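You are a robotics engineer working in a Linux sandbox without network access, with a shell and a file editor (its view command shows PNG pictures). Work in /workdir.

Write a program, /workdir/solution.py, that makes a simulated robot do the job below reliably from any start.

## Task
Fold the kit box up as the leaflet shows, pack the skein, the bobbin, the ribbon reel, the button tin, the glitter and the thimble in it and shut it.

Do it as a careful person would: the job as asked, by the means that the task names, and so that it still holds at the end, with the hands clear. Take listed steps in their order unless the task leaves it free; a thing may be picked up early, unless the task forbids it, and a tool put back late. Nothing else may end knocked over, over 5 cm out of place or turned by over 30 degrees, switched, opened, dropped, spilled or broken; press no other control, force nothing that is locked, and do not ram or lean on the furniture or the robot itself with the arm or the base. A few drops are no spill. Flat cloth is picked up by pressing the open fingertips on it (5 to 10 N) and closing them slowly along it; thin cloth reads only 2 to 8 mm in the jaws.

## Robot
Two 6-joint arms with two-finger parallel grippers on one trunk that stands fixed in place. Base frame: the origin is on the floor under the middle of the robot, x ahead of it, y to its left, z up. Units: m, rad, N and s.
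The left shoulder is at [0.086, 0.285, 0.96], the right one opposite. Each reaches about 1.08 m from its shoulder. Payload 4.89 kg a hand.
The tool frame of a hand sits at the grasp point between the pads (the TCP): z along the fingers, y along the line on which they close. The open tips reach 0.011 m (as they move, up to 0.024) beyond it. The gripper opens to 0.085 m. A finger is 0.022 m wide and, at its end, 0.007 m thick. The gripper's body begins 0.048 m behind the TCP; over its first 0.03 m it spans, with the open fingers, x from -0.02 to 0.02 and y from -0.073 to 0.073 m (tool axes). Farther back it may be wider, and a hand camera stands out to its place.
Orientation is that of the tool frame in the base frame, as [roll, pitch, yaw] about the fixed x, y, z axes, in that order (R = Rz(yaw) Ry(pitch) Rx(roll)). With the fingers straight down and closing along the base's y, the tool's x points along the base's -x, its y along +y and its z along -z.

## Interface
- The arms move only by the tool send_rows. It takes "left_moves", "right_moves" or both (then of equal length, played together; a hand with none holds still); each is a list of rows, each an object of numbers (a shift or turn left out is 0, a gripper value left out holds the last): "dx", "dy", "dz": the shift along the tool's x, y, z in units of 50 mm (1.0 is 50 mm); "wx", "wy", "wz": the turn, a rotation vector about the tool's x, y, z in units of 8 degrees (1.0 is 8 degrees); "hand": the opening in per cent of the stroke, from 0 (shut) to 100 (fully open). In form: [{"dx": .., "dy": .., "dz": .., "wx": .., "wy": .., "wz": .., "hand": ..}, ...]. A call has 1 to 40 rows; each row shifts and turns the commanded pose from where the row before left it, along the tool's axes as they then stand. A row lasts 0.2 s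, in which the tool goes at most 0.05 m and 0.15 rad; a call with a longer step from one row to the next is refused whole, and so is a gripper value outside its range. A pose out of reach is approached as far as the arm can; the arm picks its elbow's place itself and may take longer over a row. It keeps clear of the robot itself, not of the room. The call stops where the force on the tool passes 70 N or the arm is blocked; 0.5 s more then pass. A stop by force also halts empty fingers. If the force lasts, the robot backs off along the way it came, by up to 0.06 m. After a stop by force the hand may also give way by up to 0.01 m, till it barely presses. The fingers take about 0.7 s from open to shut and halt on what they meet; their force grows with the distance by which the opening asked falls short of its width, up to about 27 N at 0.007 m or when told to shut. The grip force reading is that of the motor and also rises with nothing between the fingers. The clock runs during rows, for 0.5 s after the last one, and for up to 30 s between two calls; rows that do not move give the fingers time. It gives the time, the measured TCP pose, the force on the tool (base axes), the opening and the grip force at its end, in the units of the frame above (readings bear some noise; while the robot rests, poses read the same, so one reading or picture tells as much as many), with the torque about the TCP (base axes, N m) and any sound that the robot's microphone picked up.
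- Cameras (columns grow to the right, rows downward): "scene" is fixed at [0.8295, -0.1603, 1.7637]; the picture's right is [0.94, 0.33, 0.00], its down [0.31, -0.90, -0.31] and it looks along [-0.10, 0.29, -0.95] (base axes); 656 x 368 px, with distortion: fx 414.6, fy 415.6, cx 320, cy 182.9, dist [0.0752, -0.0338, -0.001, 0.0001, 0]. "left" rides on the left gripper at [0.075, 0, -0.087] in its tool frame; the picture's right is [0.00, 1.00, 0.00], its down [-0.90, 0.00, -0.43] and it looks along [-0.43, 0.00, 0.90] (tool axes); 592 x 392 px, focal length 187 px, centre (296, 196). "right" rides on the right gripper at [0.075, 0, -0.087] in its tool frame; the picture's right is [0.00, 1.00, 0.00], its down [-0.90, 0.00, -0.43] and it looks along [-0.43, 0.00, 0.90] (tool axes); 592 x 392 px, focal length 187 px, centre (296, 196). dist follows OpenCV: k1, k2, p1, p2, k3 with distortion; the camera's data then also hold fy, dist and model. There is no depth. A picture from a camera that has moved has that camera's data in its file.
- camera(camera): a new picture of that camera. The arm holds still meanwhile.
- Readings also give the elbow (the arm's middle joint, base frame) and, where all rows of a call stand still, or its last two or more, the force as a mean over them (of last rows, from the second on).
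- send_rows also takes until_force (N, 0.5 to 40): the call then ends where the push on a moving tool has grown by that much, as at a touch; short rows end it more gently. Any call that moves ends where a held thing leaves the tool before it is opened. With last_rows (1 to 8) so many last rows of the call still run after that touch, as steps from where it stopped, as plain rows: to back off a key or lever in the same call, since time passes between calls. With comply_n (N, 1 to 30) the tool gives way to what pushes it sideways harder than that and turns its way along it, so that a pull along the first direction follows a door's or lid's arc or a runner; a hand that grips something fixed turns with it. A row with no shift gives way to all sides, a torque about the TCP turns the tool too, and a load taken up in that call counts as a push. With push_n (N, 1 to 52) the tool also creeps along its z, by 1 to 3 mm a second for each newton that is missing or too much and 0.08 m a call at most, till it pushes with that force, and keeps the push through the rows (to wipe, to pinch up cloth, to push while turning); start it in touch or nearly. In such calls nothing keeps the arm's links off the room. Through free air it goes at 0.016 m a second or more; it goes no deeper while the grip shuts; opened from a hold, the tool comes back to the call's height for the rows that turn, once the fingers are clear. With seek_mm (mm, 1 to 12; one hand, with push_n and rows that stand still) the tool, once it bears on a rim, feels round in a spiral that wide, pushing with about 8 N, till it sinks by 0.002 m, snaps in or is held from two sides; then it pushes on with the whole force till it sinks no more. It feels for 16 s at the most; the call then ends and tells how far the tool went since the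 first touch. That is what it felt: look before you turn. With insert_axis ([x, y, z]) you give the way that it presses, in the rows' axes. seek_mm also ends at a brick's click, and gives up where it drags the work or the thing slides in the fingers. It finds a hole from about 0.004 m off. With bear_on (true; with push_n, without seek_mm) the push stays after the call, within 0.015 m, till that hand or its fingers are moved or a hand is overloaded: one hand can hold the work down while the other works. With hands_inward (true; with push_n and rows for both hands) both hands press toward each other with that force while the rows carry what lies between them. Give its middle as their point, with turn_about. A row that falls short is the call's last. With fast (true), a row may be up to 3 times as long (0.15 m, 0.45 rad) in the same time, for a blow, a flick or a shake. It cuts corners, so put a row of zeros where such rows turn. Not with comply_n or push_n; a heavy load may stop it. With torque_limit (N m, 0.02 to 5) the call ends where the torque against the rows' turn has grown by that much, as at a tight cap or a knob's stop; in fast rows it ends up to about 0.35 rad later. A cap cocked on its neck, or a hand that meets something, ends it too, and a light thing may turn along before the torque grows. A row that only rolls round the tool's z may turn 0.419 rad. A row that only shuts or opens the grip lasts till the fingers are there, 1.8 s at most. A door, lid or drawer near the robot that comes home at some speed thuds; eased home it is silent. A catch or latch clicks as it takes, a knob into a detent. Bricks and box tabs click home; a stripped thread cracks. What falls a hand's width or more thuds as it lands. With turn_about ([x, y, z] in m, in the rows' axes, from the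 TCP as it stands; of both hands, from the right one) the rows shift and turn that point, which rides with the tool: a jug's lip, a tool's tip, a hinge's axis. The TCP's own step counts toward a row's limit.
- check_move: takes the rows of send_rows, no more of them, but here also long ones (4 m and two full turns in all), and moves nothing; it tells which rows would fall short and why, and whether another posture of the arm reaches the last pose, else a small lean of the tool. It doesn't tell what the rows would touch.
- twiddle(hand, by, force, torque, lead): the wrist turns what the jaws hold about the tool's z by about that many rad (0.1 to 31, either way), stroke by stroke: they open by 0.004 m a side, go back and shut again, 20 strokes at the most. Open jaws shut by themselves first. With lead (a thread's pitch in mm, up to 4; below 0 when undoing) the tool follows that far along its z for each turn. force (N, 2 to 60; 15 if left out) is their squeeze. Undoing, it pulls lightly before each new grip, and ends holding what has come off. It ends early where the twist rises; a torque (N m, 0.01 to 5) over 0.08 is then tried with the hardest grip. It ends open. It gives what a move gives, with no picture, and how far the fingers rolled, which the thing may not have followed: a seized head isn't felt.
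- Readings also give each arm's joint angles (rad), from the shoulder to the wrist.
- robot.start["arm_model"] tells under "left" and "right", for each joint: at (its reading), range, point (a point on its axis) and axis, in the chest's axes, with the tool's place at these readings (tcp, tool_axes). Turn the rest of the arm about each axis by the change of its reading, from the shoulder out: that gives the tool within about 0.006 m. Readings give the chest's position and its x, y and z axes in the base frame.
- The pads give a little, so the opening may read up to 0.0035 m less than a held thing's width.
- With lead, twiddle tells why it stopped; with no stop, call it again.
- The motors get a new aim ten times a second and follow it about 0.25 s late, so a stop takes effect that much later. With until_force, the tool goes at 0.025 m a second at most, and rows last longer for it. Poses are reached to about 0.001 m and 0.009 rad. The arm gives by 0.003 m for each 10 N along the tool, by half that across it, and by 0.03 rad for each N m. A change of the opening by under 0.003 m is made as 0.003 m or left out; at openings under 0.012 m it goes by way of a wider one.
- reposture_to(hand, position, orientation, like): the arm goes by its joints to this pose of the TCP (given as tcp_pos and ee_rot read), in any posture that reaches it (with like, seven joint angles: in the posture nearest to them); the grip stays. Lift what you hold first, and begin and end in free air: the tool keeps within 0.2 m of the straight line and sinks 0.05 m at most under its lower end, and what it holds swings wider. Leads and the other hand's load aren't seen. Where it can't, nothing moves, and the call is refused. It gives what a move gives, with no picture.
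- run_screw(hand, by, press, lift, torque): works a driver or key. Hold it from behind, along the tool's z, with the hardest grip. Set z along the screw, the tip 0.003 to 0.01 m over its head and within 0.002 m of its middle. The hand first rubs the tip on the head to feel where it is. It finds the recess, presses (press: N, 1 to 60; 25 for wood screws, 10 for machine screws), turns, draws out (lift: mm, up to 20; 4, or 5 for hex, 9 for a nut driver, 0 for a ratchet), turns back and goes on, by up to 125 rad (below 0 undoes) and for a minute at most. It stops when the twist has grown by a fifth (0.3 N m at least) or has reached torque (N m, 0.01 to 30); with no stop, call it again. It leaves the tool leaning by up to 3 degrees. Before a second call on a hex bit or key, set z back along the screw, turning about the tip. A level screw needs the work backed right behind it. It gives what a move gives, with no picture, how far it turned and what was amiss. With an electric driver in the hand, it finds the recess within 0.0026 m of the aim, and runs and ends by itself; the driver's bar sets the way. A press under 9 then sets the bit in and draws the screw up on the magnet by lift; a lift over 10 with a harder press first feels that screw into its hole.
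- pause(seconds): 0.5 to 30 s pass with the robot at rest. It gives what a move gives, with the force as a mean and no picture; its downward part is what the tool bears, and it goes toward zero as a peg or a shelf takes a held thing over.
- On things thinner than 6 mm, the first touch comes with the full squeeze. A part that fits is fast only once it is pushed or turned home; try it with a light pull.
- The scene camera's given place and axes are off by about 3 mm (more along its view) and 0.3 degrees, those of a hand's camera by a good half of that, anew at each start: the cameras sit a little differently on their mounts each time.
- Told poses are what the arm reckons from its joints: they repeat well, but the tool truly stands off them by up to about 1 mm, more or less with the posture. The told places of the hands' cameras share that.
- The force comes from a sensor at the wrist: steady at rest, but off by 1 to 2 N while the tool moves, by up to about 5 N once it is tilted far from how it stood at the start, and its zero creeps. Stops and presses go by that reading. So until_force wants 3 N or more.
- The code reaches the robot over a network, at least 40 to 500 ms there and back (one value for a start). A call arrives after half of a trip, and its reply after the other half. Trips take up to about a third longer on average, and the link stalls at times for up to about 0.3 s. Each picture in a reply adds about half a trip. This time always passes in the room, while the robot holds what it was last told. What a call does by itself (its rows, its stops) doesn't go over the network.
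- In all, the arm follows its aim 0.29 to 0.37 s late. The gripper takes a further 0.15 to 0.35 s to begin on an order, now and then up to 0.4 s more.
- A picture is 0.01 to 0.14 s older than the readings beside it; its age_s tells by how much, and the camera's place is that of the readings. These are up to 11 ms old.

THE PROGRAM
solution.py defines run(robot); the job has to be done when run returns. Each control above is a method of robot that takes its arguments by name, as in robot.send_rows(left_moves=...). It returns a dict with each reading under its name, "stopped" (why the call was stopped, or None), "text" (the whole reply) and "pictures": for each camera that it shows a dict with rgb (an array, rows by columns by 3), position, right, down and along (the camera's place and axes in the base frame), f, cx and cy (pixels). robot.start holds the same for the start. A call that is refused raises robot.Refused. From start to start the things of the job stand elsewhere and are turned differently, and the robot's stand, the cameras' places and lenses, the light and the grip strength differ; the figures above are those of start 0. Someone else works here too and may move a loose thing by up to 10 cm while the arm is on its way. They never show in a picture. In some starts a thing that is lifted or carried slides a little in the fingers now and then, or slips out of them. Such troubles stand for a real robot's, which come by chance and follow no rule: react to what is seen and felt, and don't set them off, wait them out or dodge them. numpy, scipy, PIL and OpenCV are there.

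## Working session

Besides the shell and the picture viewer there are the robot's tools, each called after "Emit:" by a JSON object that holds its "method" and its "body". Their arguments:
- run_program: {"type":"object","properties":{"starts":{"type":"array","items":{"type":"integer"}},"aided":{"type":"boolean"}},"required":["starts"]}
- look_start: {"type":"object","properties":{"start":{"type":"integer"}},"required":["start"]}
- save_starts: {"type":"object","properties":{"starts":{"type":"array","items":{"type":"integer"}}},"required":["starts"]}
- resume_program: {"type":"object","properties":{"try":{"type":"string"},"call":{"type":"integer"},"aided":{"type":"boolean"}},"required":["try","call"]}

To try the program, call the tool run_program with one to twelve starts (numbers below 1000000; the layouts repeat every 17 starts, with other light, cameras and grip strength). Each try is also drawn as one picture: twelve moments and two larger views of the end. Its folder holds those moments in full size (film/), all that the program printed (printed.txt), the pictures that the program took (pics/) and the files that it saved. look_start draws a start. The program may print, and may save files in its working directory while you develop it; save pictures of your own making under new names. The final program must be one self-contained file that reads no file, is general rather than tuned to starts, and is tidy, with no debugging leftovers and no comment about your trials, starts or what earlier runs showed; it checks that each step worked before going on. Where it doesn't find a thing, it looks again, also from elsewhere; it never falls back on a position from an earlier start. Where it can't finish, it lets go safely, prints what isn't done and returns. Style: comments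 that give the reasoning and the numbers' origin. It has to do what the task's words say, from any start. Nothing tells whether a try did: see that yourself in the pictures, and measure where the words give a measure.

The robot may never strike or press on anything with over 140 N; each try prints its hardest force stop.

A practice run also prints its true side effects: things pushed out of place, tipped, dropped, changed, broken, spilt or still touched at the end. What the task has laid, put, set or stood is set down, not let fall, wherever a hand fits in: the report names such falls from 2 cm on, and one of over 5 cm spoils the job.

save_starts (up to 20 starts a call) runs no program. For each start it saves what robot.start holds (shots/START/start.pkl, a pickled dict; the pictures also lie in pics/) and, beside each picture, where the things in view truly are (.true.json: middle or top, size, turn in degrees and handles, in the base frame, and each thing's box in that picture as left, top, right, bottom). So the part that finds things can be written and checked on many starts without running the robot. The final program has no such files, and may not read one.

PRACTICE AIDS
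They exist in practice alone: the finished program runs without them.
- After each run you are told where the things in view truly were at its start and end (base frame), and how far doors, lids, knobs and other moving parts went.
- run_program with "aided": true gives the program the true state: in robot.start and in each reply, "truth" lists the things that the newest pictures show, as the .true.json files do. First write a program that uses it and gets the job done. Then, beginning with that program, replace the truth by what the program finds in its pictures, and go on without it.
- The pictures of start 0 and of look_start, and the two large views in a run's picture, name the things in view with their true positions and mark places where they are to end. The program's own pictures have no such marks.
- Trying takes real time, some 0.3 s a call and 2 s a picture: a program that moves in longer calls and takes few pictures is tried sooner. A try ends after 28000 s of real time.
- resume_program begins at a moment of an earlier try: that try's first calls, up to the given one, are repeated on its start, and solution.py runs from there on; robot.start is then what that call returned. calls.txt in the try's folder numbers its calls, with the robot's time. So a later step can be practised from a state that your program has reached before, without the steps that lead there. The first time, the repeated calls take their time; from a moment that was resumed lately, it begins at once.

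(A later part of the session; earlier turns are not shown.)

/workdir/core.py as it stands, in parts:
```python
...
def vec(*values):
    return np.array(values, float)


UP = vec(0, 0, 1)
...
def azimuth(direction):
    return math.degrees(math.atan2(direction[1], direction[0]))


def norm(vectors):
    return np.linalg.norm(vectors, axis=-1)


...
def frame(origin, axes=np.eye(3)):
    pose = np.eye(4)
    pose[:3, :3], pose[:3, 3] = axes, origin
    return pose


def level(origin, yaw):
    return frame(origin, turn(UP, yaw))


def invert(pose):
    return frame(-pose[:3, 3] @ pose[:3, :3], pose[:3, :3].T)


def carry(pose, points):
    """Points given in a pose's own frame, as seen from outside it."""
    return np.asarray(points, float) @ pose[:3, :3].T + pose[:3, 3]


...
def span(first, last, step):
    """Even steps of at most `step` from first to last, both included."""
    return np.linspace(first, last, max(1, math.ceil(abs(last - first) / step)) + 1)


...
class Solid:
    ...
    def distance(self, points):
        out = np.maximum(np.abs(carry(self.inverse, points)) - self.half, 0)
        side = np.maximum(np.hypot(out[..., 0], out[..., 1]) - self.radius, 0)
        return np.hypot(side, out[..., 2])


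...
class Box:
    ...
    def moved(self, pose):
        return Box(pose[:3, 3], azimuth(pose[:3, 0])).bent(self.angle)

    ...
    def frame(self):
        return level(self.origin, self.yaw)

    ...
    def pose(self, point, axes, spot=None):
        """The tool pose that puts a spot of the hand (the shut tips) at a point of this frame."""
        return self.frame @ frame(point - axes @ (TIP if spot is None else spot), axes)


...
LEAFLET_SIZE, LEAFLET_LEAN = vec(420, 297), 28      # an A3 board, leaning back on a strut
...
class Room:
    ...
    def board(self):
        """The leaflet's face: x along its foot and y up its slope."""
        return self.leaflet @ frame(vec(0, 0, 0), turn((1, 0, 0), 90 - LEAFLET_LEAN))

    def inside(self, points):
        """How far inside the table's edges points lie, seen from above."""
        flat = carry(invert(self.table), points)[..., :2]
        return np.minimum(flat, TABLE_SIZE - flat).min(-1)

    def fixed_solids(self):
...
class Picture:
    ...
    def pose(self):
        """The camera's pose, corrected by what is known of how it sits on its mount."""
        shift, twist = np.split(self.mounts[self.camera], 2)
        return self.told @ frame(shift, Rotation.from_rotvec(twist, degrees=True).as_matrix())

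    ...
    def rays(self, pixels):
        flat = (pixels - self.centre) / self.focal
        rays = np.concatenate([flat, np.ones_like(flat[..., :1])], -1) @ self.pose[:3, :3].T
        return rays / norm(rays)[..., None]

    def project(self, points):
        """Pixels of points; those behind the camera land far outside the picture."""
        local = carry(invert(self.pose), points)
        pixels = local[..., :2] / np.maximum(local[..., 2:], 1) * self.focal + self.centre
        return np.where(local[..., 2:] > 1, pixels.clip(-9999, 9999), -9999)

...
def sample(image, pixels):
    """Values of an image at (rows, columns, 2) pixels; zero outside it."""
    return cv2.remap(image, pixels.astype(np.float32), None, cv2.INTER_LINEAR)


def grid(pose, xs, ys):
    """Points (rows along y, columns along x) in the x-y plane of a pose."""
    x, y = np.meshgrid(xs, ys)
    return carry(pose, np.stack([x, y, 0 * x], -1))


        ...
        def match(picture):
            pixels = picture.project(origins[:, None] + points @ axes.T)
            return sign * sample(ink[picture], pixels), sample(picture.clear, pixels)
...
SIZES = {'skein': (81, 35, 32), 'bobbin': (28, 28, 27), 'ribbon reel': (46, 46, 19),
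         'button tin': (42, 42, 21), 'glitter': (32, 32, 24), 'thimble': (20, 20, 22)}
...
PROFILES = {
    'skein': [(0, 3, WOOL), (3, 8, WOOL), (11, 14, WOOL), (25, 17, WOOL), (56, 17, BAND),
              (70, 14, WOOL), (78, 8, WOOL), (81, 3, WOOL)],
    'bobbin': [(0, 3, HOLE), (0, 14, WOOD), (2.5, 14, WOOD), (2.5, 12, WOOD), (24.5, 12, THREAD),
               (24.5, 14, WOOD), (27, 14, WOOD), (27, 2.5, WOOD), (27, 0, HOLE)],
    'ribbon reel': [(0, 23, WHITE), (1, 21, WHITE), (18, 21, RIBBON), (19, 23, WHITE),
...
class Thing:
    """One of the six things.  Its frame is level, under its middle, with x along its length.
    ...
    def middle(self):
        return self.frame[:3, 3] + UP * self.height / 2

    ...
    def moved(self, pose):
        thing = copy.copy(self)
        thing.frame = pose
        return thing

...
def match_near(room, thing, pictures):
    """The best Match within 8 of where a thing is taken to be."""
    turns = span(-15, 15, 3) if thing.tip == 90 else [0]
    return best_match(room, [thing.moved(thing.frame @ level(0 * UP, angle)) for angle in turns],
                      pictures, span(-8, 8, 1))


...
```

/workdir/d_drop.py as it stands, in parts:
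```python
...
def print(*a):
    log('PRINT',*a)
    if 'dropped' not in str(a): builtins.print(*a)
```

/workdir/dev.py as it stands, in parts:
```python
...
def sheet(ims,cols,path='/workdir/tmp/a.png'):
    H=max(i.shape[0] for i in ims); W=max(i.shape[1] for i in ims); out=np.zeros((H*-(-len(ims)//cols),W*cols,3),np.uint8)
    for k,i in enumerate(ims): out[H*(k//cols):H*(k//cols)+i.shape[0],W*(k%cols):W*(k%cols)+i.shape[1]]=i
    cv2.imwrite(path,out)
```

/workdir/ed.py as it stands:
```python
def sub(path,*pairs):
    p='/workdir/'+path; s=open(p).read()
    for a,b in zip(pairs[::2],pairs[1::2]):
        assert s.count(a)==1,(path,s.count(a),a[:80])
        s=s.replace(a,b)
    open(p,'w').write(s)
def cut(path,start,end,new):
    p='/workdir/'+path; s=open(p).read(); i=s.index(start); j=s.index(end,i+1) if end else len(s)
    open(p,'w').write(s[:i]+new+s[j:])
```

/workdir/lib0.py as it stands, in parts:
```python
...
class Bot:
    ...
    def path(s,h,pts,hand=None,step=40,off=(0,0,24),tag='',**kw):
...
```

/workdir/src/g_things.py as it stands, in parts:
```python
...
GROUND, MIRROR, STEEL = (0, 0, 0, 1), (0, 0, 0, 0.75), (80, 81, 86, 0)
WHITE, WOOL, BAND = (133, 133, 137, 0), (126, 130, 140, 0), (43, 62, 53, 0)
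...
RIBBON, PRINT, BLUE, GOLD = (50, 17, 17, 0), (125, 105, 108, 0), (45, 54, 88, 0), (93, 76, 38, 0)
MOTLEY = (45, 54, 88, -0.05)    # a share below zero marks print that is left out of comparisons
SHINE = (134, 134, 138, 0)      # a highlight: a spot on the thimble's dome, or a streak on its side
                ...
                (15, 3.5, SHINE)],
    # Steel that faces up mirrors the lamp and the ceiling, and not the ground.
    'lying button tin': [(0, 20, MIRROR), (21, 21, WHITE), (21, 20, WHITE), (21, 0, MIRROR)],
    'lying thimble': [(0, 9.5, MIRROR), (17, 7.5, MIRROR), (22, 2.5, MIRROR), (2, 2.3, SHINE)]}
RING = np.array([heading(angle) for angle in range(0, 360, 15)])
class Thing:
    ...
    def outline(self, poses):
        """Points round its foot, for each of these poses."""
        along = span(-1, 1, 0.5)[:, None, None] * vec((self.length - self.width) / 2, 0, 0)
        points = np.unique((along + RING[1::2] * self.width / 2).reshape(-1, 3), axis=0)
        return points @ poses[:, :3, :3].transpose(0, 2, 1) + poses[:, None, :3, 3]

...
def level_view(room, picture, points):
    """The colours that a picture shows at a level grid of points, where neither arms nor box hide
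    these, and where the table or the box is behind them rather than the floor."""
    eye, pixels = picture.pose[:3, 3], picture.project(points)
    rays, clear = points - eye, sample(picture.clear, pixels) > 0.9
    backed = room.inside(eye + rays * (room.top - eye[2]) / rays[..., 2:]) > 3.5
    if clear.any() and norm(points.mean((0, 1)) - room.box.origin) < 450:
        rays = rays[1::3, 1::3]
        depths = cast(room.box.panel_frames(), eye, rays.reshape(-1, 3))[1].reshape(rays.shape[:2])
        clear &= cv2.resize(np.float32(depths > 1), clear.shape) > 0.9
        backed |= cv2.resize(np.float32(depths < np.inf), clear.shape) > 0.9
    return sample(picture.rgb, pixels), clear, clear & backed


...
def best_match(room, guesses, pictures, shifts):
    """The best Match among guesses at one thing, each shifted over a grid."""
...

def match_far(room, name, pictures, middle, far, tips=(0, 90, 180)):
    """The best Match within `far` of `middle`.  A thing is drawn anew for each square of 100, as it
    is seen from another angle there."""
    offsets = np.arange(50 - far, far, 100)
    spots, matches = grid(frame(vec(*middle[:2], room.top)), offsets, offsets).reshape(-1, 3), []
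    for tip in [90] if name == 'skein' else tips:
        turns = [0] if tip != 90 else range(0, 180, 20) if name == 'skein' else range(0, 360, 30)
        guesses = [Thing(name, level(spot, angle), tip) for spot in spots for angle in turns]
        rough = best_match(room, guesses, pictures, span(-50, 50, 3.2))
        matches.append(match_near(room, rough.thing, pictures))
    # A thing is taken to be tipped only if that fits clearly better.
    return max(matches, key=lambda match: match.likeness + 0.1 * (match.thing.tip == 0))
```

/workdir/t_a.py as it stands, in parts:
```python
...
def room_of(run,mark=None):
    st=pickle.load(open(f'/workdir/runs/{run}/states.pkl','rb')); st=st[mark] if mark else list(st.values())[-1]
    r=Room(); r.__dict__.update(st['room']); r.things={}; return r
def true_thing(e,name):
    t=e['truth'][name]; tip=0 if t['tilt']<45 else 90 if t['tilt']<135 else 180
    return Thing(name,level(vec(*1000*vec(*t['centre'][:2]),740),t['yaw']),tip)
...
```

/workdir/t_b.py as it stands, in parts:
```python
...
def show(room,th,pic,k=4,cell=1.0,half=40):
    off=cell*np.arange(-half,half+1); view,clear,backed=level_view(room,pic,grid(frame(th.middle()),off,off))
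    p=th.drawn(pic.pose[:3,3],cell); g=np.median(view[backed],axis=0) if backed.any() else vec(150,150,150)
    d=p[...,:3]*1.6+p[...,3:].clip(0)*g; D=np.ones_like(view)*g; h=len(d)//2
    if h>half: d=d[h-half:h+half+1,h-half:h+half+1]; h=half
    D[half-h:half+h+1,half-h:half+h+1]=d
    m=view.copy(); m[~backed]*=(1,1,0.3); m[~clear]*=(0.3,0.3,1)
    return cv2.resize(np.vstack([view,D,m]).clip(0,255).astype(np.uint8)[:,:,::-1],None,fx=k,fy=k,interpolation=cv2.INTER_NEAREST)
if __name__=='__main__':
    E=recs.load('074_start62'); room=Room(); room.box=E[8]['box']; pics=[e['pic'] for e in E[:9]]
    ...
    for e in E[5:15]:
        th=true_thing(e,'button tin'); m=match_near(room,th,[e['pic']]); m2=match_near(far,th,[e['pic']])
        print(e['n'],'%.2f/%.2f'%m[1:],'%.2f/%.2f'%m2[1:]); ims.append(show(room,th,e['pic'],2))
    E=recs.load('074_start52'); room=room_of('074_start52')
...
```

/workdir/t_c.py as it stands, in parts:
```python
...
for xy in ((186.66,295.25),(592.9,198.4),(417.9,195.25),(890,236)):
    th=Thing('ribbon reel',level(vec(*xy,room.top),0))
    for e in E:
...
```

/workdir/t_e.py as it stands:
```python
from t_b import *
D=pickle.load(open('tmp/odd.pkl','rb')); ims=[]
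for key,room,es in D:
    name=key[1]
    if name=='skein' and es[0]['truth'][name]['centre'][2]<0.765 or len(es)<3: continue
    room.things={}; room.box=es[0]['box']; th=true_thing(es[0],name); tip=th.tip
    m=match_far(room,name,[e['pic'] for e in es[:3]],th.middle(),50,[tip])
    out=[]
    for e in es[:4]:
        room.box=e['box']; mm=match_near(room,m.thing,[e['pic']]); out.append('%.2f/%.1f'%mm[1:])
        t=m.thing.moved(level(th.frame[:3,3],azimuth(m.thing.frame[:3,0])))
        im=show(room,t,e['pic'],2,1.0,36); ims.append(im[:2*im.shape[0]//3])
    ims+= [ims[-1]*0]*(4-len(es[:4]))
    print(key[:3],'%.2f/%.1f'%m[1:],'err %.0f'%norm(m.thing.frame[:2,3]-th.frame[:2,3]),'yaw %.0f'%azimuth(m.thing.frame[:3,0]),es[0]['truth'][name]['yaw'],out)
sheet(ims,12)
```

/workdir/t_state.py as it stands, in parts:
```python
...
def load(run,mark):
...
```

View /workdir/tmp/a.png

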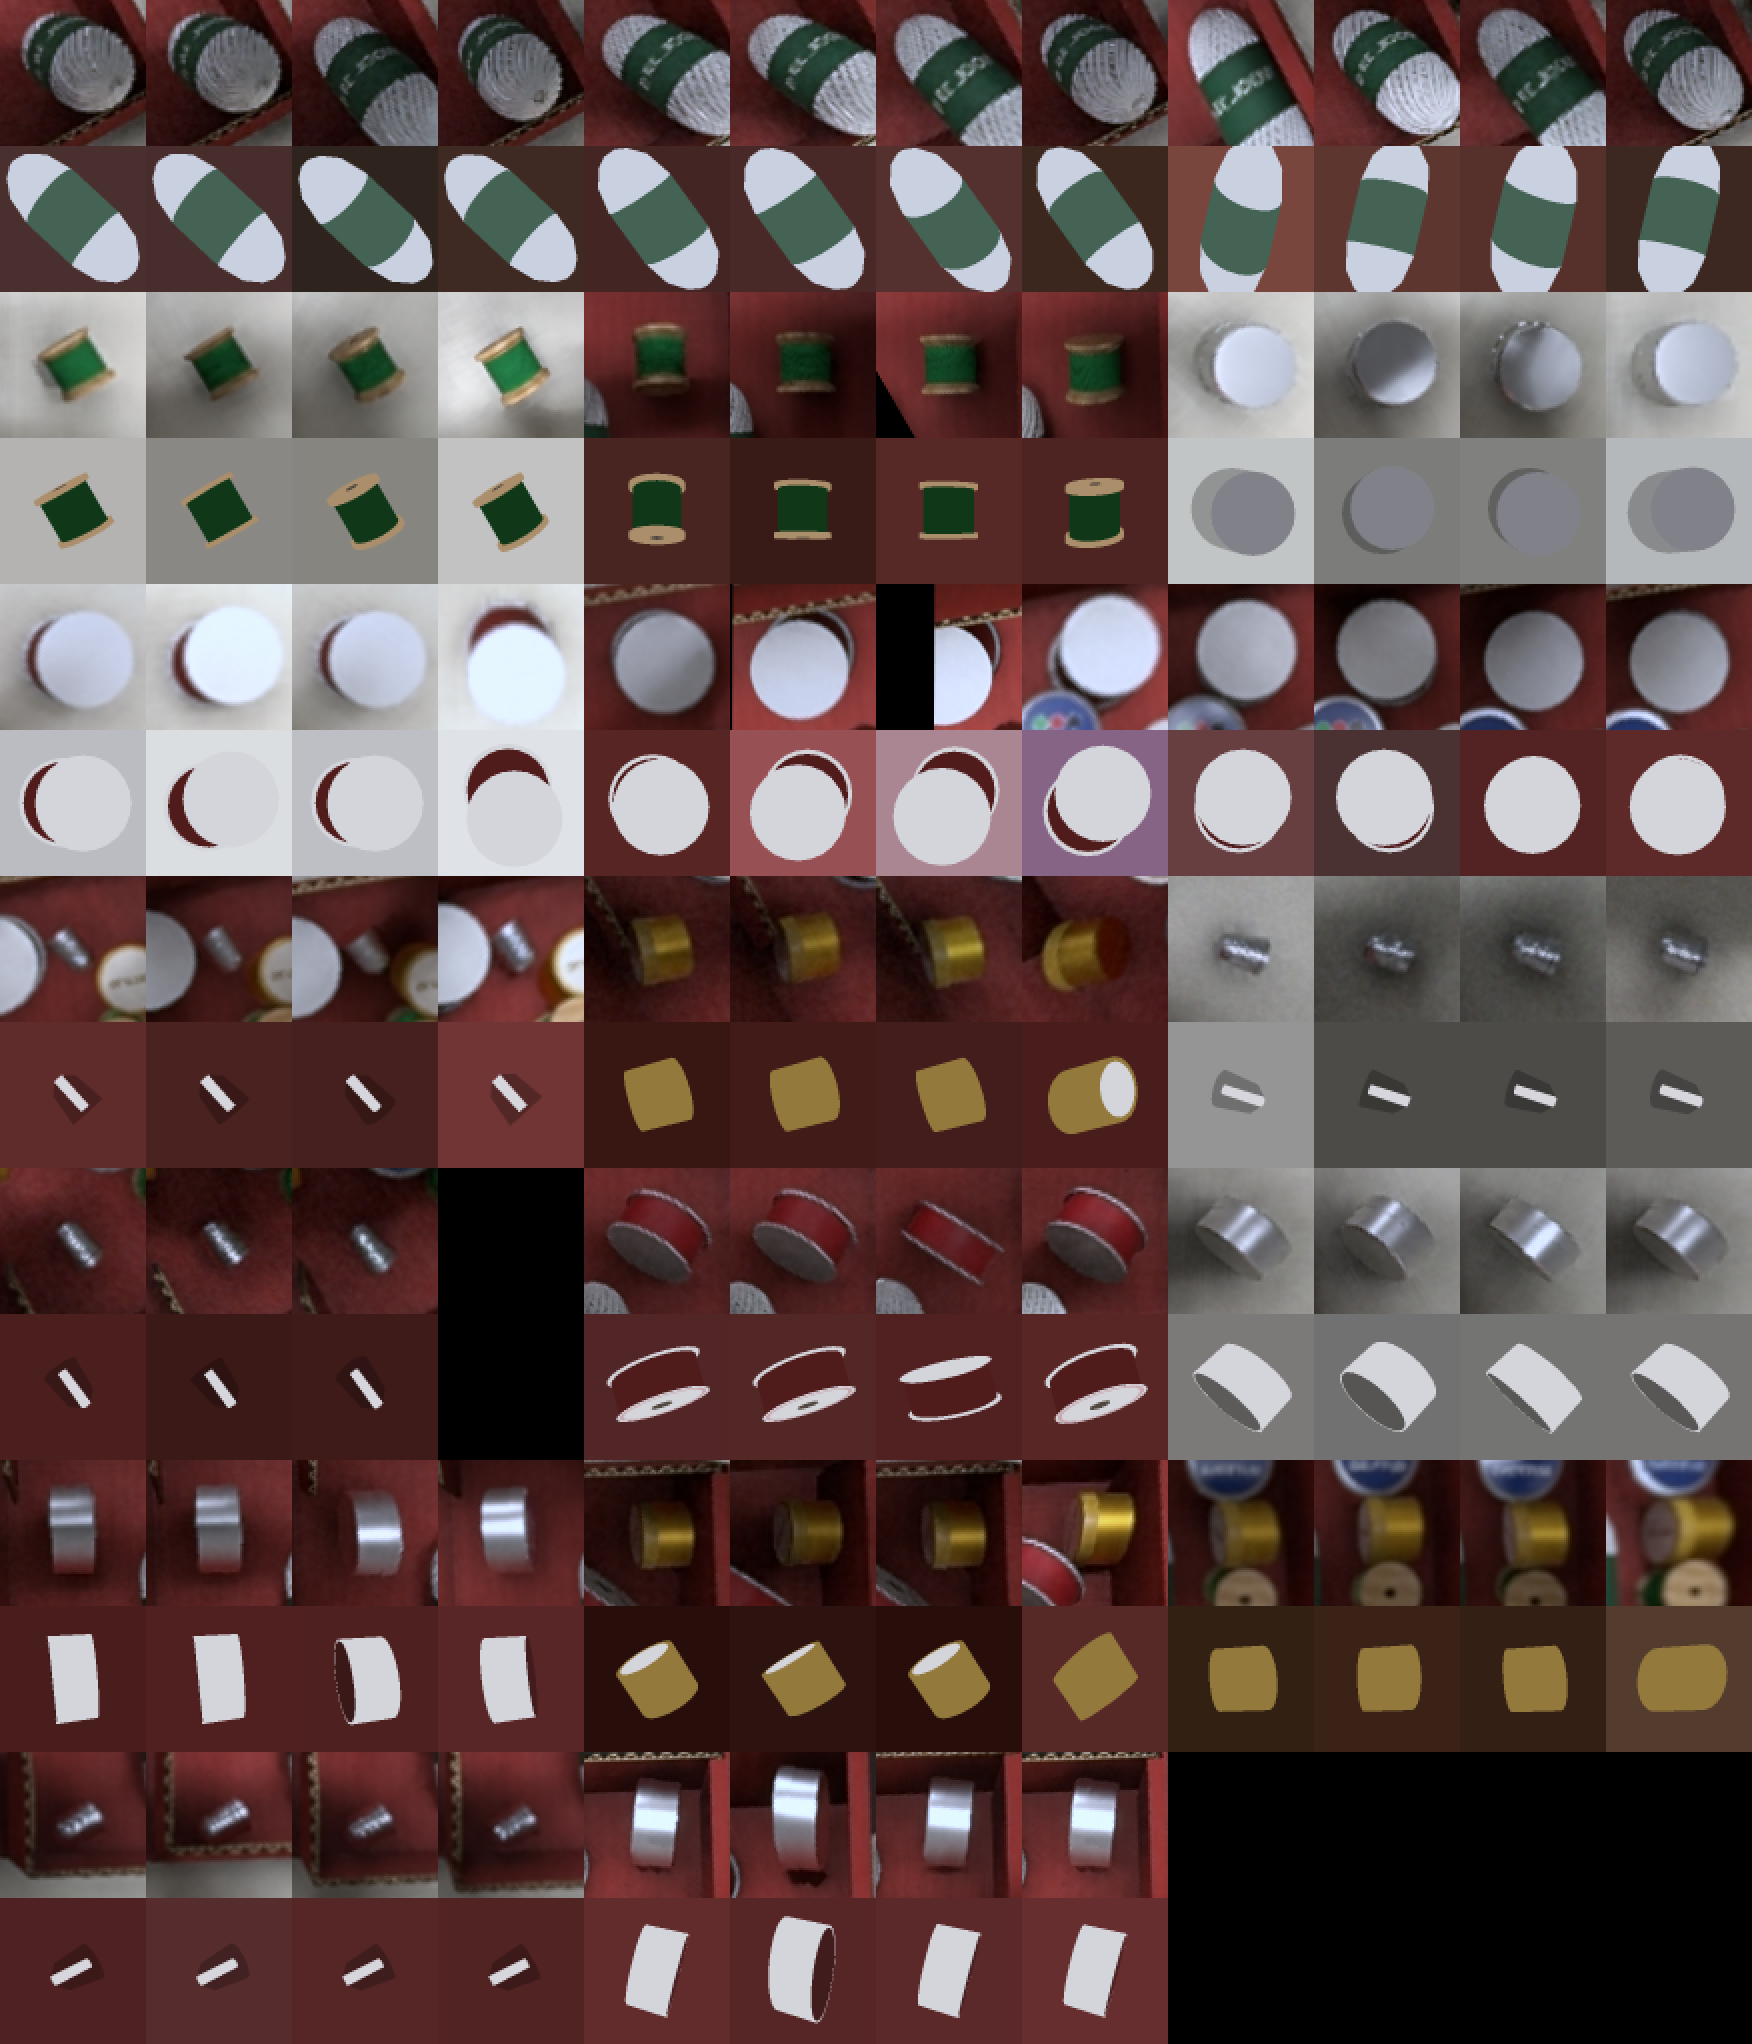

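```bash
cd /workdir; cat > t_f.py <<'EOF'
from t_b import *
E=recs.load('078_start63'); room=room_of('078_start63'); print(room.leaflet[:3,3],azimuth(room.leaflet[:3,0]))
th=Thing('button tin',level(vec(594.7,549,740),-9),90); ims=[]
print([s.distance(th.middle()) for s in room.fixed_solids()])
for e in E:
    if 391<=e['n']<=470:
        room.box=e['box']; m=match_near(room,th,[e['pic']])
        if m.likeness>0.2: print(e['n'],'%.2f/%.2f'%m[1:]); ims.append(show(room,m.thing,e['pic'],2))
sheet(ims[:10],10)
D=pickle.load(open('tmp/odd.pkl','rb'))
# colours at telling places
for key,room,es in D:
    if key[1] in('ribbon reel','button tin','glitter') and len(es)>3:
        room.box=es[0]['box']; th=true_thing(es[0],key[1]); out=[]
        for e in es[:4]:
            p=e['pic']; top=th.frame[:3,3]+UP*th.height
            c=sample(p.rgb,p.project(grid(frame(top),span(-5,5,1),span(-5,5,1)))).mean((0,1))
            pix=p.rgb[::4,::4].reshape(-1,3); pale=pix[(pix.min(1)>0.6*pix.max(1))&(pix.max(1)<250)]; w=np.median(pale[pale.sum(1)>=np.median(pale.sum(1))])
            out.append((100*c/w).round().tolist())
        print(key[:3],out)
EOF
export OMP_NUM_THREADS=1 OPENBLAS_NUM_THREADS=1; time python t_f.py
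```

```text
[765.32 498.2  739.7 ] 10.546875000000002
[np.float64(445.64457811130166), np.float64(609.4439253604553), np.float64(216.2988628962337), np.float64(50.670933240847404), np.float64(33.82804499507796)]
417 0.33/1.00
445 0.46/1.00
448 0.52/1.00
450 0.49/1.00
455 0.45/1.00
457 0.43/1.00
460 0.44/1.00
463 0.32/1.00
465 0.44/1.00
468 0.47/1.00
('078_start63', 'button tin', 18) [[109.0, 114.0, 125.0], [44.0, 45.0, 47.0], [78.0, 80.0, 88.0], [106.0, 110.0, 121.0]]
('078_start64', 'ribbon reel', 18) [[105.0, 109.0, 120.0], [111.0, 118.0, 132.0], [105.0, 109.0, 119.0], [116.0, 125.0, 144.0]]
('078_start64', 'ribbon reel', 18) [[80.0, 81.0, 88.0], [103.0, 107.0, 118.0], [88.0, 93.0, 104.0], [114.0, 120.0, 135.0]]
('078_start64', 'ribbon reel', 18) [[86.0, 88.0, 95.0], [63.0, 63.0, 66.0], [69.0, 70.0, 75.0], [64.0, 65.0, 69.0]]
('078_start65', 'glitter', 9) [[73.0, 57.0, 18.0], [68.0, 53.0, 18.0], [107.0, 91.0, 32.0], [69.0, 51.0, 14.0]]
('078_start66', 'ribbon reel', 9) [[58.0, 20.0, 22.0], [57.0, 20.0, 22.0], [62.0, 21.0, 24.0], [71.0, 25.0, 29.0]]
('078_start66', 'button tin', 9) [[83.0, 84.0, 92.0], [75.0, 77.0, 84.0], [96.0, 101.0, 112.0], [82.0, 84.0, 91.0]]
('078_start66', 'button tin', 9) [[74.0, 77.0, 85.0], [70.0, 72.0, 80.0], [120.0, 125.0, 143.0], [142.0, 150.0, 172.0]]
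('078_start66', 'glitter', 9) [[81.0, 64.0, 23.0], [55.0, 41.0, 12.0], [81.0, 64.0, 22.0], [98.0, 83.0, 33.0]]
('078_start68', 'glitter', 9) [[78.0, 61.0, 19.0], [72.0, 56.0, 18.0], [86.0, 69.0, 22.0], [102.0, 82.0, 30.0]]
('074_start52', 'button tin', 9) [[125.0, 136.0, 158.0], [128.0, 139.0, 161.0], [130.0, 141.0, 164.0], [123.0, 133.0, 155.0]]
real	0m11.395s
user	0m10.026s
sys	0m1.330s
```

View /workdir/tmp/a.png

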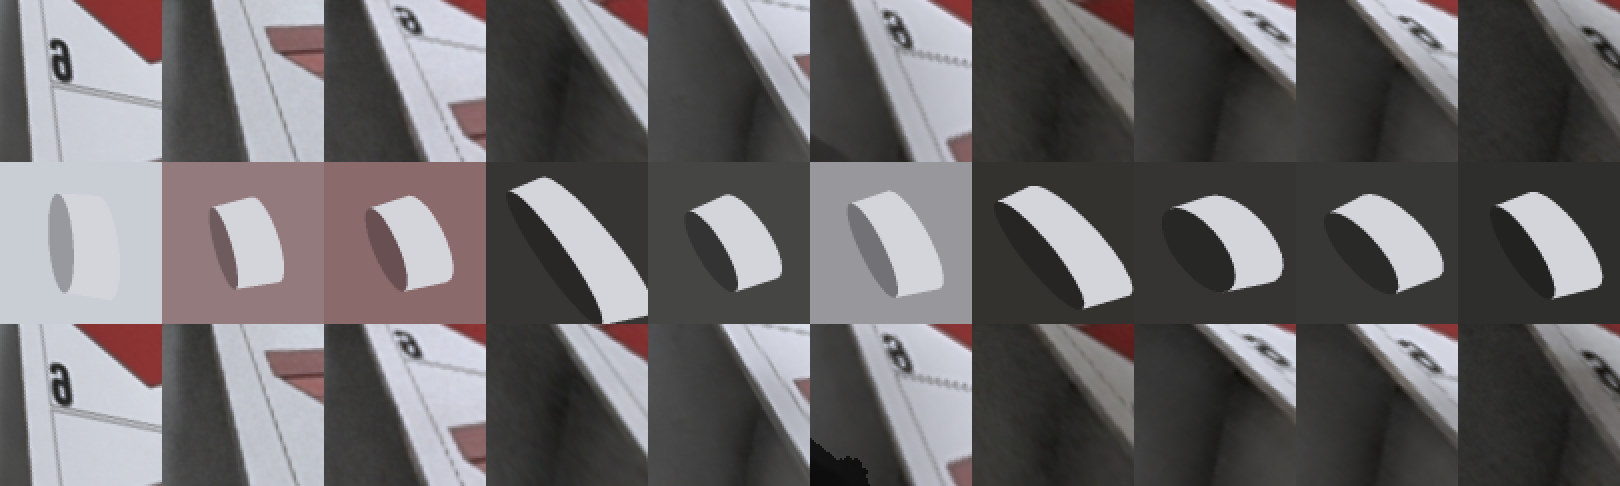

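```bash
cd /workdir; cp -r src src_078; cat > e.py <<'EOF'
from ed import *
g='src/g_things.py'
sub(g,"""    # Steel that faces up mirrors the lamp and the ceiling, and not the ground.
    'lying button tin': [(0, 20, MIRROR), (21, 21, WHITE), (21, 20, WHITE), (21, 0, MIRROR)],
""","""    # Lying down, a thing has its ends in the shade, and its side catches the lamp.
    'lying ribbon reel': [(0, 23, SHADED), (1.5, 23, WHITE), (1.5, 21, SHADED), (17.5, 21, SATIN),
                          (17.5, 23, SHADED), (19, 23, WHITE), (19, 21.5, WHITE), (19, 0, SHADED)],
    'lying button tin': [(0, 20, MIRROR), (21, 21, STEEL), (21, 20, STEEL), (21, 4, MIRROR),
                         (0, 4, SHINE)],
    'lying glitter': [(0, 15.5, MIRROR), (24, 16, GOLD), (24, 15, GOLD), (24, 0, MIRROR)],
""")
sub(g,"""MOTLEY = (45""","""SHADED, SATIN = (35, 36, 38, 0.45), (70, 22, 25, 0)     # white that faces sideways; lit ribbon
MOTLEY = (45""")
sub(g,"""    backed = room.inside(eye + rays * (room.top - eye[2]) / rays[..., 2:]) > 3.5
""","""    backed = room.inside(eye + rays * (room.top - eye[2]) / rays[..., 2:]) > 3.5
    start, along = carry(invert(room.board()), eye), rays @ room.board()[:3, :3]
    far = -start[2] / np.where(along[..., 2:] == 0, 1e-9, along[..., 2:])
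    on_board = (start + far * along)[..., :2] - (0, LEAFLET_SIZE[1] / 2)
    clear &= (far[..., 0] < 0) | (np.abs(on_board) > LEAFLET_SIZE / 2 + 5).any(-1)
""")
sub(g,'''where neither arms nor box hide
    these, and where the table or the box is behind them rather than the floor."""''','''where arms, leaflet and box do
    not hide these, and where the table or the box is behind them rather than the floor."""''')
sub(g,'''        """Points round its foot, for each of these poses."""
        along = span(-1, 1, 0.5)[:, None, None] * vec((self.length - self.width) / 2, 0, 0)
        points = np.unique((along + RING[1::2] * self.width / 2).reshape(-1, 3), axis=0)
''','''        """Points round its foot and along the middle of that, for each of these poses."""
        along = span(-1, 1, 0.5)[:, None, None] * vec((self.length - self.width) / 2, 0, 0)
        ring = np.vstack([RING[1::2] * self.width / 2, 0 * UP])
        points = np.unique((along + ring).reshape(-1, 3), axis=0)
''')
cut(g,"def match_far(","    # A thing is taken to be tipped",'''def match_far(room, name, pictures, middle, far, tips=(0, 90, 180)):
    """The best Match within `far` of `middle`.  A thing is drawn anew for each square of 100, as it
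    is seen from another angle there.  That first search is coarse enough to be fooled by an edge,
    so its three best squares are looked at closely."""
    offsets = np.arange(50 - far, far, 100)
    spots, matches = grid(frame(vec(*middle[:2], room.top)), offsets, offsets).reshape(-1, 3), []
    for tip in [90] if name == 'skein' else tips:
        turns = [0] if tip != 90 else range(0, 180, 20) if name == 'skein' else range(0, 360, 30)
        rough = [best_match(room, [Thing(name, level(spot, angle), tip) for angle in turns],
                            pictures, span(-50, 50, 3.2)) for spot in spots]
        rough.sort(key=lambda match: -match.likeness)
        matches += [match_near(room, match.thing, pictures) for match in rough[:3]]
''')
EOF
cat ed.py; python e.py; tail -22 src/g_things.py; python build.py; export OMP_NUM_THREADS=1 OPENBLAS_NUM_THREADS=1; python t_e.py | cut -c1-150
```

```text
def sub(path,*pairs):
    p='/workdir/'+path; s=open(p).read()
    for a,b in zip(pairs[::2],pairs[1::2]):
        assert s.count(a)==1,(path,s.count(a),a[:80])
        s=s.replace(a,b)
    open(p,'w').write(s)
def cut(path,start,end,new):
    p='/workdir/'+path; s=open(p).read(); i=s.index(start); j=s.index(end,i+1) if end else len(s)
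    open(p,'w').write(s[:i]+new+s[j:])
    """The best Match within 8 of where a thing is taken to be."""
    turns = span(-15, 15, 3) if thing.tip == 90 else [0]
    return best_match(room, [thing.moved(thing.frame @ level(0 * UP, angle)) for angle in turns],
                      pictures, span(-8, 8, 1))


def match_far(room, name, pictures, middle, far, tips=(0, 90, 180)):
    """The best Match within `far` of `middle`.  A thing is drawn anew for each square of 100, as it
    is seen from another angle there.  That first search is coarse enough to be fooled by an edge,
    so its three best squares are looked at closely."""
    offsets = np.arange(50 - far, far, 100)
    spots, matches = grid(frame(vec(*middle[:2], room.top)), offsets, offsets).reshape(-1, 3), []
    for tip in [90] if name == 'skein' else tips:
        turns = [0] if tip != 90 else range(0, 180, 20) if name == 'skein' else range(0, 360, 30)
        rough = [best_match(room, [Thing(name, level(spot, angle), tip) for angle in turns],
                            pictures, span(-50, 50, 3.2)) for spot in spots]
        rough.sort(key=lambda match: -match.likeness)
        matches += [match_near(room, match.thing, pictures) for match in rough[:3]]
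    # A thing is taken to be tipped only if that fits clearly better.
    return max(matches, key=lambda match: match.likeness + 0.1 * (match.thing.tip == 0))


('078_start62', 'skein', 5) 0.18/2.3 err 6 yaw 43 53.0 ['0.08/0.8', '0.08/0.8', '0.33/1.0', '0.16/1.0']
('078_start62', 'skein', 4) 0.23/1.0 err 6 yaw 54 50.0 ['0.08/0.5', '0.08/0.5', '0.12/0.5', '0.06/0.7']
('078_start62', 'skein', 4) 0.20/1.0 err 43 yaw 103 52.0 ['0.00/0.0', '0.20/1.0', '0.00/0.0', '0.08/0.9']
('078_start63', 'bobbin', 9) 0.81/3.0 err 1 yaw 60 -32.0 ['0.79/1.0', '0.84/1.0', '0.80/1.0', '0.69/1.0']
('078_start63', 'bobbin', 9) 0.76/3.0 err 2 yaw -90 178.0 ['0.74/1.0', '0.78/1.0', '0.80/1.0', '0.77/1.0']
('078_start63', 'button tin', 18) 0.38/3.0 err 1 yaw 0 53.0 ['0.70/1.0', '0.26/1.0', '0.40/1.0', '0.63/1.0']
('078_start64', 'ribbon reel', 18) 0.23/3.0 err 2 yaw 0 99.0 ['0.23/1.0', '0.21/1.0', '0.25/1.0', '0.20/1.0']
('078_start64', 'ribbon reel', 18) 0.80/2.0 err 2 yaw 0 134.0 ['0.85/1.0', '0.79/1.0', '0.10/0.4', '0.56/1.0']
('078_start64', 'ribbon reel', 18) 0.81/3.0 err 1 yaw 0 137.0 ['0.82/1.0', '0.88/1.0', '0.85/1.0', '0.86/1.0']
('078_start64', 'thimble', 9) 0.55/3.0 err 2 yaw -132 117.0 ['0.71/1.0', '0.76/1.0', '0.60/1.0', '0.64/1.0']
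('078_start65', 'glitter', 9) 0.61/3.0 err 1 yaw 171 -100.0 ['0.63/1.0', '0.59/1.0', '0.62/1.0', '0.39/1.0']
('078_start65', 'thimble', 9) 0.62/3.0 err 2 yaw 18 -71.0 ['0.63/1.0', '0.66/1.0', '0.69/1.0', '0.58/1.0']
('078_start65', 'thimble', 9) 0.76/3.0 err 3 yaw 54 -34.0 ['0.79/1.0', '0.81/1.0', '0.80/1.0']
('078_start66', 'ribbon reel', 9) 0.65/3.0 err 1 yaw 123 -147.0 ['0.67/1.0', '0.68/1.0', '0.69/1.0', '0.66/1.0']
('078_start66', 'button tin', 9) 0.42/3.0 err 7 yaw -96 43.0 ['0.53/1.0', '0.41/1.0', '0.50/1.0', '0.53/1.0']
('078_start66', 'button tin', 9) 0.55/3.0 err 2 yaw -177 88.0 ['0.64/1.0', '0.63/1.0', '0.67/1.0', '0.67/1.0']
('078_start66', 'glitter', 9) 0.11/1.1 err 19 yaw -108 89.0 ['0.04/0.4', '0.00/0.2', '0.03/0.4', '0.00/0.2']
('078_start68', 'glitter', 9) 0.59/3.0 err 1 yaw 177 87.0 ['0.62/1.0', '0.58/1.0', '0.61/1.0', '0.53/1.0']
('078_start69', 'thimble', 9) 0.68/3.0 err 6 yaw 153 -79.0 ['0.75/1.0', '0.74/1.0', '0.74/1.0', '0.75/1.0']
('074_start52', 'button tin', 9) 0.60/2.1 err 3 yaw 3 -84.0 ['0.66/1.0', '0.39/1.0', '0.62/1.0', '0.65/1.0']
```

```bash
cd /workdir; cat > t_g.py <<'EOF'
# data set of upright things seen from near
from t_b import *
import glob,os,random
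random.seed(0); U=[]
for run in sorted(glob.glob('runs/074_start*')+glob.glob('runs/078_start6[3-9]')):
    r=os.path.basename(run)
    try: E=recs.load(r); room=room_of(r)
    except Exception as x: print(r,x); continue
    for n in SIZES:
        c={0:[],1:[]}
        for e in E[8:]:
            t=e['truth'].get(n)
            if e['pic'].camera=='scene' or not t or t['tilt']>5 or t['foot_top_z'][0]>0.745 or e['box'].angle['lid']>30: continue
            p=1000*vec(*t['centre']); eye=e['pic'].pose[:3,3]
            if norm(eye-p)>310 or eye[2]-p[2]<0.8*norm(eye-p) or sample(e['pic'].clear,e['pic'].project(grid(frame(p),(-25,0,25),(-25,0,25)))).min()<0.9: continue
            c[int(norm(p-e['box'].origin)<100)].append(e)
        for k in c:
            for e in random.sample(c[k],min(2,len(c[k]))): U.append((r,n,k,room,{k:e[k] for k in ('n','pic','box','truth')}))
pickle.dump(U,open('tmp/up.pkl','wb')); print(len(U))
EOF
cat > t_h.py <<'EOF'
from t_b import *
U=pickle.load(open('tmp/up.pkl','rb')); D=pickle.load(open('tmp/odd.pkl','rb'))
def up(names=SIZES):
    for n in names:
        for k in (0,1):
            v=[]
            for r,nn,kk,room,e in U:
                if (nn,kk)==(n,k):
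                    room.box=e['box']; room.things={}; m=match_near(room,true_thing(e,n),[e['pic']])
                    if m.views>0.8: v.append(m.likeness)
            print('  ',n,k,len(v),np.percentile(v,(0,10,50,90)))
def odd(names):
    for key,room,es in D:
        if key[1] in names and len(es)>2:
            room.things={}; out=[]
            for e in es[:5]:
                room.box=e['box']; th=true_thing(e,key[1])
                ths=[th.moved(th.frame@level(0*UP,a)) for a in ((90,-90) if th.tip==90 and key[1]!='skein' else (0,))]
                m=max((match_near(room,t,[e['pic']]) for t in ths),key=lambda m:m.likeness); out.append('%.2f/%.1f'%m[1:])
            print('  ',key[:3],' '.join(out))
def swap(old,new):
    for k,v in PROFILES.items(): PROFILES[k]=[(a,b,new if c==old else c) for a,b,c in v]
if __name__=='__main__':
    N=['ribbon reel','button tin','glitter']
    up(N); odd(N); print('bluer'); swap(WHITE,(122,127,139,0)); swap(STEEL,(80,83,91,0)); up(N+['thimble']); odd(N)
EOF
export OMP_NUM_THREADS=1 OPENBLAS_NUM_THREADS=1; time python t_g.py; time python t_h.py
```

```text
Still running in the background as job /tmp/bash_jobs.1000/8966c5801d52 (pid 15186).
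```

```bash
cd /tmp/bash_jobs.1000/8966c5801d52; cat stdout stderr; cd /workdir; nproc; grep -h "locate" runs/074_start*/log.txt | grep "lid=[89]\|lid=10" | sed 's/.*bw=\([0-9]*\) lid=\([0-9]*\).*|.*bw=\([0-9]*\) lid=\([0-9]*\).*/\1 \2 \3 \4/' | awk 'NF==4{print 180-$1-$2, 180-$3-$4}' | sort | uniq -c; grep "locate" runs/078_start67/log.txt | tail -1
```

```text
074_start62 [Errno 2] No such file or directory: '/workdir/runs/074_start62/states.pkl'
341
   ribbon reel 0 28 [0.24 0.37 0.61 0.73]
   ribbon reel 1 30 [0.73 0.81 0.86 0.9 ]
   button tin 0 30 [0.29 0.64 0.73 0.8 ]
   button tin 1 28 [0.74 0.75 0.85 0.87]
   glitter 0 33 [0.68 0.73 0.79 0.83]
   glitter 1 22 [0.75 0.81 0.87 0.93]
   ('078_start63', 'button tin', 18) 0.70/1.0 0.26/1.0 0.40/1.0 0.63/1.0 0.29/1.0
   ('078_start64', 'ribbon reel', 18) 0.24/1.0 0.22/1.0 0.26/1.0 0.21/1.0 0.56/1.0
   ('078_start64', 'ribbon reel', 18) 0.85/1.0 0.79/1.0 0.07/0.2 0.56/1.0 0.69/1.0
   ('078_start64', 'ribbon reel', 18) 0.82/1.0 0.88/1.0 0.85/1.0 0.86/1.0 0.88/1.0
   ('078_start65', 'glitter', 9) 0.64/1.0 0.59/1.0 0.62/1.0 0.41/1.0 0.59/1.0
   ('078_start66', 'ribbon reel', 9) 0.67/1.0 0.68/1.0 0.68/1.0 0.65/1.0 0.39/1.0
   ('078_start66', 'button tin', 9) 0.44/1.0 0.35/1.0 0.62/1.0 0.45/1.0 0.63/1.0
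   ('078_start66', 'button tin', 9) 0.64/1.0 0.63/1.0 0.66/1.0 0.68/1.0 0.65/1.0
   ('078_start66', 'glitter', 9) 0.43/1.0 0.37/1.0 0.45/1.0 0.36/1.0 0.16/0.5
   ('078_start68', 'glitter', 9) 0.62/1.0 0.58/1.0 0.61/1.0 0.54/1.0 0.57/1.0
   ('074_start52', 'button tin', 9) 0.66/1.0 0.40/1.0 0.62/1.0 0.65/1.0 0.29/0.9
bluer
   ribbon reel 0 28 [0.   0.08 0.4  0.63]
   ribbon reel 1 30 [0.64 0.71 0.83 0.89]
   button tin 0 30 [0.35 0.65 0.75 0.8 ]
   button tin 1 28 [0.75 0.75 0.85 0.89]
   glitter 0 33 [0.47 0.58 0.72 0.8 ]
   glitter 1 22 [0.71 0.76 0.87 0.94]
   thimble 0 35 [0.14 0.41 0.6  0.72]
   thimble 1 22 [0.75 0.78 0.84 0.89]
   ('078_start63', 'button tin', 18) 0.83/1.0 0.26/1.0 0.41/1.0 0.79/1.0 0.29/1.0
   ('078_start64', 'ribbon reel', 18) 0.76/1.0 0.78/1.0 0.78/1.0 0.74/1.0 0.73/1.0
   ('078_start64', 'ribbon reel', 18) 0.90/1.0 0.89/1.0 0.06/0.2 0.72/1.0 0.78/1.0
   ('078_start64', 'ribbon reel', 18) 0.88/1.0 0.88/1.0 0.88/1.0 0.89/1.0 0.90/1.0
   ('078_start65', 'glitter', 9) 0.64/1.0 0.59/1.0 0.62/1.0 0.41/1.0 0.59/1.0
   ('078_start66', 'ribbon reel', 9) 0.67/1.0 0.68/1.0 0.70/1.0 0.64/1.0 0.38/1.0
   ('078_start66', 'button tin', 9) 0.39/1.0 0.34/1.0 0.58/1.0 0.41/1.0 0.57/1.0
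   ('078_start66', 'button tin', 9) 0.63/1.0 0.62/1.0 0.63/1.0 0.67/1.0 0.64/1.0
   ('078_start66', 'glitter', 9) 0.43/1.0 0.37/1.0 0.45/1.0 0.36/1.0 0.16/0.5
   ('078_start68', 'glitter', 9) 0.62/1.0 0.58/1.0 0.61/1.0 0.54/1.0 0.57/1.0
   ('074_start52', 'button tin', 9) 0.64/1.0 0.40/1.0 0.62/1.0 0.64/1.0 0.29/0.9

real	11m23.581s
user	0m42.932s
sys	3m21.531s

real	0m32.392s
user	0m29.587s
sys	0m2.675s
2
      2 1 -1
      1 1 -2
      4 1 0
      2 2 0
    locate 6 0.6 ['366/453'] est@[639.8 233.  739.8] 27.8 rs=90 rfe=90 rbe=91 ls=90 lfe=90 lbe=91 fw=90 wt=90 iw=90 bw=87 lid=94 flap=88 rw=91 lw=90 | rs=90 ls=90 fw=89 wt=92 bw=87 lid=87 flap=91 rw=91 lw=90
```

```bash
cd /workdir; for r in 078_start67 078_start68 074_start55; do sed -n '/count the contents/,$p' runs/$r/log.txt | grep -v "near\|off \|TRUE" | tail -32 | head -24 | cut -c1-150; echo; done
```

```text
494 t936 L[ 46.9  25.2 184.8] F[ 0. -0.  0.] w55.7  
495 t938 R[ 26.1 -50.4 122.5] F[-1. -0.  1.] w0.0  
496   pic left true@[ 3.9 -1.3] 1.1 tilt0 rs=90 rfe=90 fw=90 wt=92 iw=87 lid=60 flap=71 rw=91
497   pic right true@[ 3.9 -1.3] 1.1 tilt0 rs=90 rfe=90 fw=90 wt=92 iw=87 lid=60 flap=71 rw=91
    locate 2 0.4 ['293/346'] est@[627.9 226.4 739.8] 27.6 rs=90 rfe=90 rbe=91 ls=90 lfe=90 lbe=91 fw=90 wt=90 iw=90 bw=92 lid=59 flap=73 rw=91 lw=90 |
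498 t941 L[51.4 24.6 95. ] F[-0. -0.  1.] w53.2  
499 t944 R[-122.4   24.6   80.1] F[-0. -1.  0.] w70.0  
500 t948 R[-95.8  24.8  29.3] F[-1.  0. -0.] w70.0  
501 t950 L[52.2 25.6 64.7] F[-1.  0.  1.] w44.9 g3  
502 t952 L[62.8 24.3 54.5] F[-4. -1. 12.] w63.6 g9  
503 t958 l[63.8 24.1 54.5] F[-3. -1. 10.] w62.5 g8  
504 t959 L[63.7 24.8 59.8] F[-0.  0.  1.] w60.5 STOP stopped in row 4 (left hand): the held thing left the tool; the commanded p ['stopped in row 4 (l
505 t960 L[64.9 24.8 60.8] F[-1.  0.  3.] w60.5  
506 t961 L[ 64.6  24.5 119.4] F[-0. -0. -0.] w59.6  
507 t964 R[-140.5   25.1   92.5] F[-0. -0.  0.] w70.0  
508 t967 L[ 57.8  25.1 249.8] F[-0. -0. -1.] w59.6  
509 t970 R[-158.7   24.9  250.1] F[-0. -0. -0.] w70.0  
510   pic left true@[13.8 -2. ] 0.4 tilt0 ls=90 lfe=90 fw=89 wt=92 iw=87 lid=87 flap=91 lw=90
511   pic right true@[13.8 -2. ] 0.4 tilt0 ls=90 lfe=90 fw=89 wt=92 iw=87 lid=87 flap=91 lw=90
512   pic scene true@[13.8 -2. ] 0.4 tilt0 rs=90 ls=90 fw=89 wt=92 iw=87 bw=87 lid=87 flap=91 lw=90
    begin 0.1 look_from ['left', ''] least 85 
513 t973 L[ -0.3 -48.2 210.6] F[-1. -0. -0.] w85.0  
514   pic left rs=90 ls=90 fw=89 wt=92 iw=87 bw=87 lid=87 flap=91 lw=90
    begin 0.4 look_from ['left', ''] least 85 

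474 t900 R[125.2 -28.8 107.1] F[-0. -1. -0.] w0.0  
475 t903 R[ 48.1 -25.5 184.1] F[-1.  2. -1.] w56.7  
476 t905 L[ 26.6  48.9 125.3] F[-1. -1.  1.] w0.0  
477   pic left true@[ 3.7 -0.2] -1.7 tilt0 ls=90 lfe=90 fw=90 wt=93 iw=86 lid=58 flap=69 lw=91
478   pic right true@[ 3.7 -0.2] -1.7 tilt0 ls=90 lfe=90 fw=90 wt=93 iw=86 lid=58 flap=69 lw=91
    locate 2 0.5 ['274/381'] est@[593.8  98.3 740. ] -2.8 rs=90 rfe=90 rbe=94 ls=90 lfe=90 lbe=94 fw=90 wt=90 iw=90 bw=91 lid=57 flap=70 rw=90 lw=93 |
479 t908 R[ 52.7 -25.2  94.5] F[-0.  0.  1.] w54.2  
480 t912 L[-122.3  -26.5   82.6] F[ 0.  1. -0.] w70.4  
481 t914 L[-95.2 -26.5  30.3] F[-2. -0. -0.] w70.4  
482 t917 l[-95.2 -26.4  30.5] F[-3. -0. -0.] w70.4 R[ 53.9 -25.   64. ] F[ 3. -1.  1.] w45.0  
483 t919 R[ 64.8 -25.5  49.3] F[-0. -1.  0.] w60.5  
484 t924   
485 t926 R[ 64.9 -25.4  59.4] F[-0. -0. -0.] w60.5  
486 t927 R[ 64.7 -25.5 118.9] F[ 0.  0. -1.] w60.5  
487 t930 L[-139.9  -26.    92.2] F[ 1.  1. -0.] w70.4  
488 t933 R[ 57.7 -25.5 250. ] F[-0.  0. -0.] w60.5  
489 t936 L[-159.   -26.7  250.3] F[0. 0. 1.] w70.4  
490   pic left true@[4.2 0.9] -0.2 tilt0 rs=90 rfe=90 fw=90 wt=93 iw=87 lid=94 flap=86 rw=90
491   pic right true@[4.2 0.9] -0.2 tilt0 rs=90 rfe=90 fw=90 wt=93 iw=87 lid=94 flap=86 rw=90
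492   pic scene true@[4.2 0.9] -0.2 tilt0 rs=90 ls=90 fw=90 wt=93 iw=87 bw=88 lid=94 rw=90
    begin 0.4 look_from ['right', ''] least 85 
493 t944 R[ 20.7 -44.1 210.6] F[-0. -0. -0.] w85.0  
494   pic right rs=90 ls=90 fw=90 wt=93 iw=87 bw=88 lid=94 flap=86 rw=90 lw=91
    begin 0.4 look_from ['right', ''] least 85 

411 t890 L[120.   30.3 105.1] F[-0. -0.  0.] w0.0  
412 t894 L[ 47.8  25.3 184.6] F[3. 1. 1.] w56.9  
413 t896 R[ 26.  -49.8 124.6] F[-0.  0.  1.] w0.0  
414   pic left true@[ 3.6 -1.3] 1.0 tilt0 rs=90 rfe=90 fw=90 wt=92 iw=87 lid=59 flap=70 rw=90
415   pic right true@[ 3.6 -1.3] 1.0 tilt0 rs=90 rfe=90 rbe=93 fw=90 wt=92 iw=87 lid=59 flap=70 rw=90 lw=92
    locate 2 0.5 ['283/340'] est@[491.8 304.2 739.5] 40.9 rs=90 rfe=90 rbe=94 ls=90 lfe=90 lbe=95 fw=90 wt=90 iw=90 bw=92 lid=58 flap=71 rw=90 lw=93 |
416 t899 L[51.3 25.1 95.1] F[-1. -1.  1.] w53.8  
417 t903 R[-123.    25.2   82. ] F[-1.  0.  1.] w69.8  
418 t905 R[-96.4  25.4  29.8] F[-3.  0.  1.] w70.6  
419 t908 L[52.8 25.1 64.5] F[ 1. -1.  1.] w45.6 r[-96.5  25.3  29.8] F[-4.  0.  0.] w70.6  
420 t910 L[63.4 25.1 50. ] F[-0.  0.  1.] w60.1  
421 t915   
422 t917 L[63.4 24.7 59.3] F[-0. -0. -1.] w60.1  
423 t918 L[ 63.   25.3 119.2] F[-0.  0. -1.] w60.1  
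424 t921 R[-140.3   25.8   92.3] F[-1.  0.  1.] w69.8  
425 t924 L[ 57.4  25.4 251. ] F[-0.  0. -1.] w60.1  
426 t928 R[-158.8   25.7  250. ] F[-1.  0.  0.] w69.8  
427   pic left true@[ 1.5 -1.6] 0.1 tilt0 ls=89 lfe=90 lbe=92 fw=89 wt=92 iw=87 bw=88 lid=92 flap=87 lw=92
428   pic right true@[ 1.5 -1.6] 0.1 tilt0 rfe=90 ls=89 lfe=90 lbe=92 fw=89 wt=92 iw=87 bw=88 lid=92 flap=87 lw=92
429   pic scene true@[ 1.5 -1.6] 0.1 tilt0 rs=90 ls=89 fw=89 wt=92 iw=87 bw=88 lid=92 flap=87 lw=92
    begin 0.1 look_from ['left', ''] least 85 
430 t932 L[ -0.8 -47.9 210.9] F[-0. -0. -0.] w84.6  
431   pic left rs=90 ls=89 fw=89 wt=92 iw=87 bw=88 lid=92 flap=87 lw=92
    begin 0.4 look_from ['left', ''] least 85 
```

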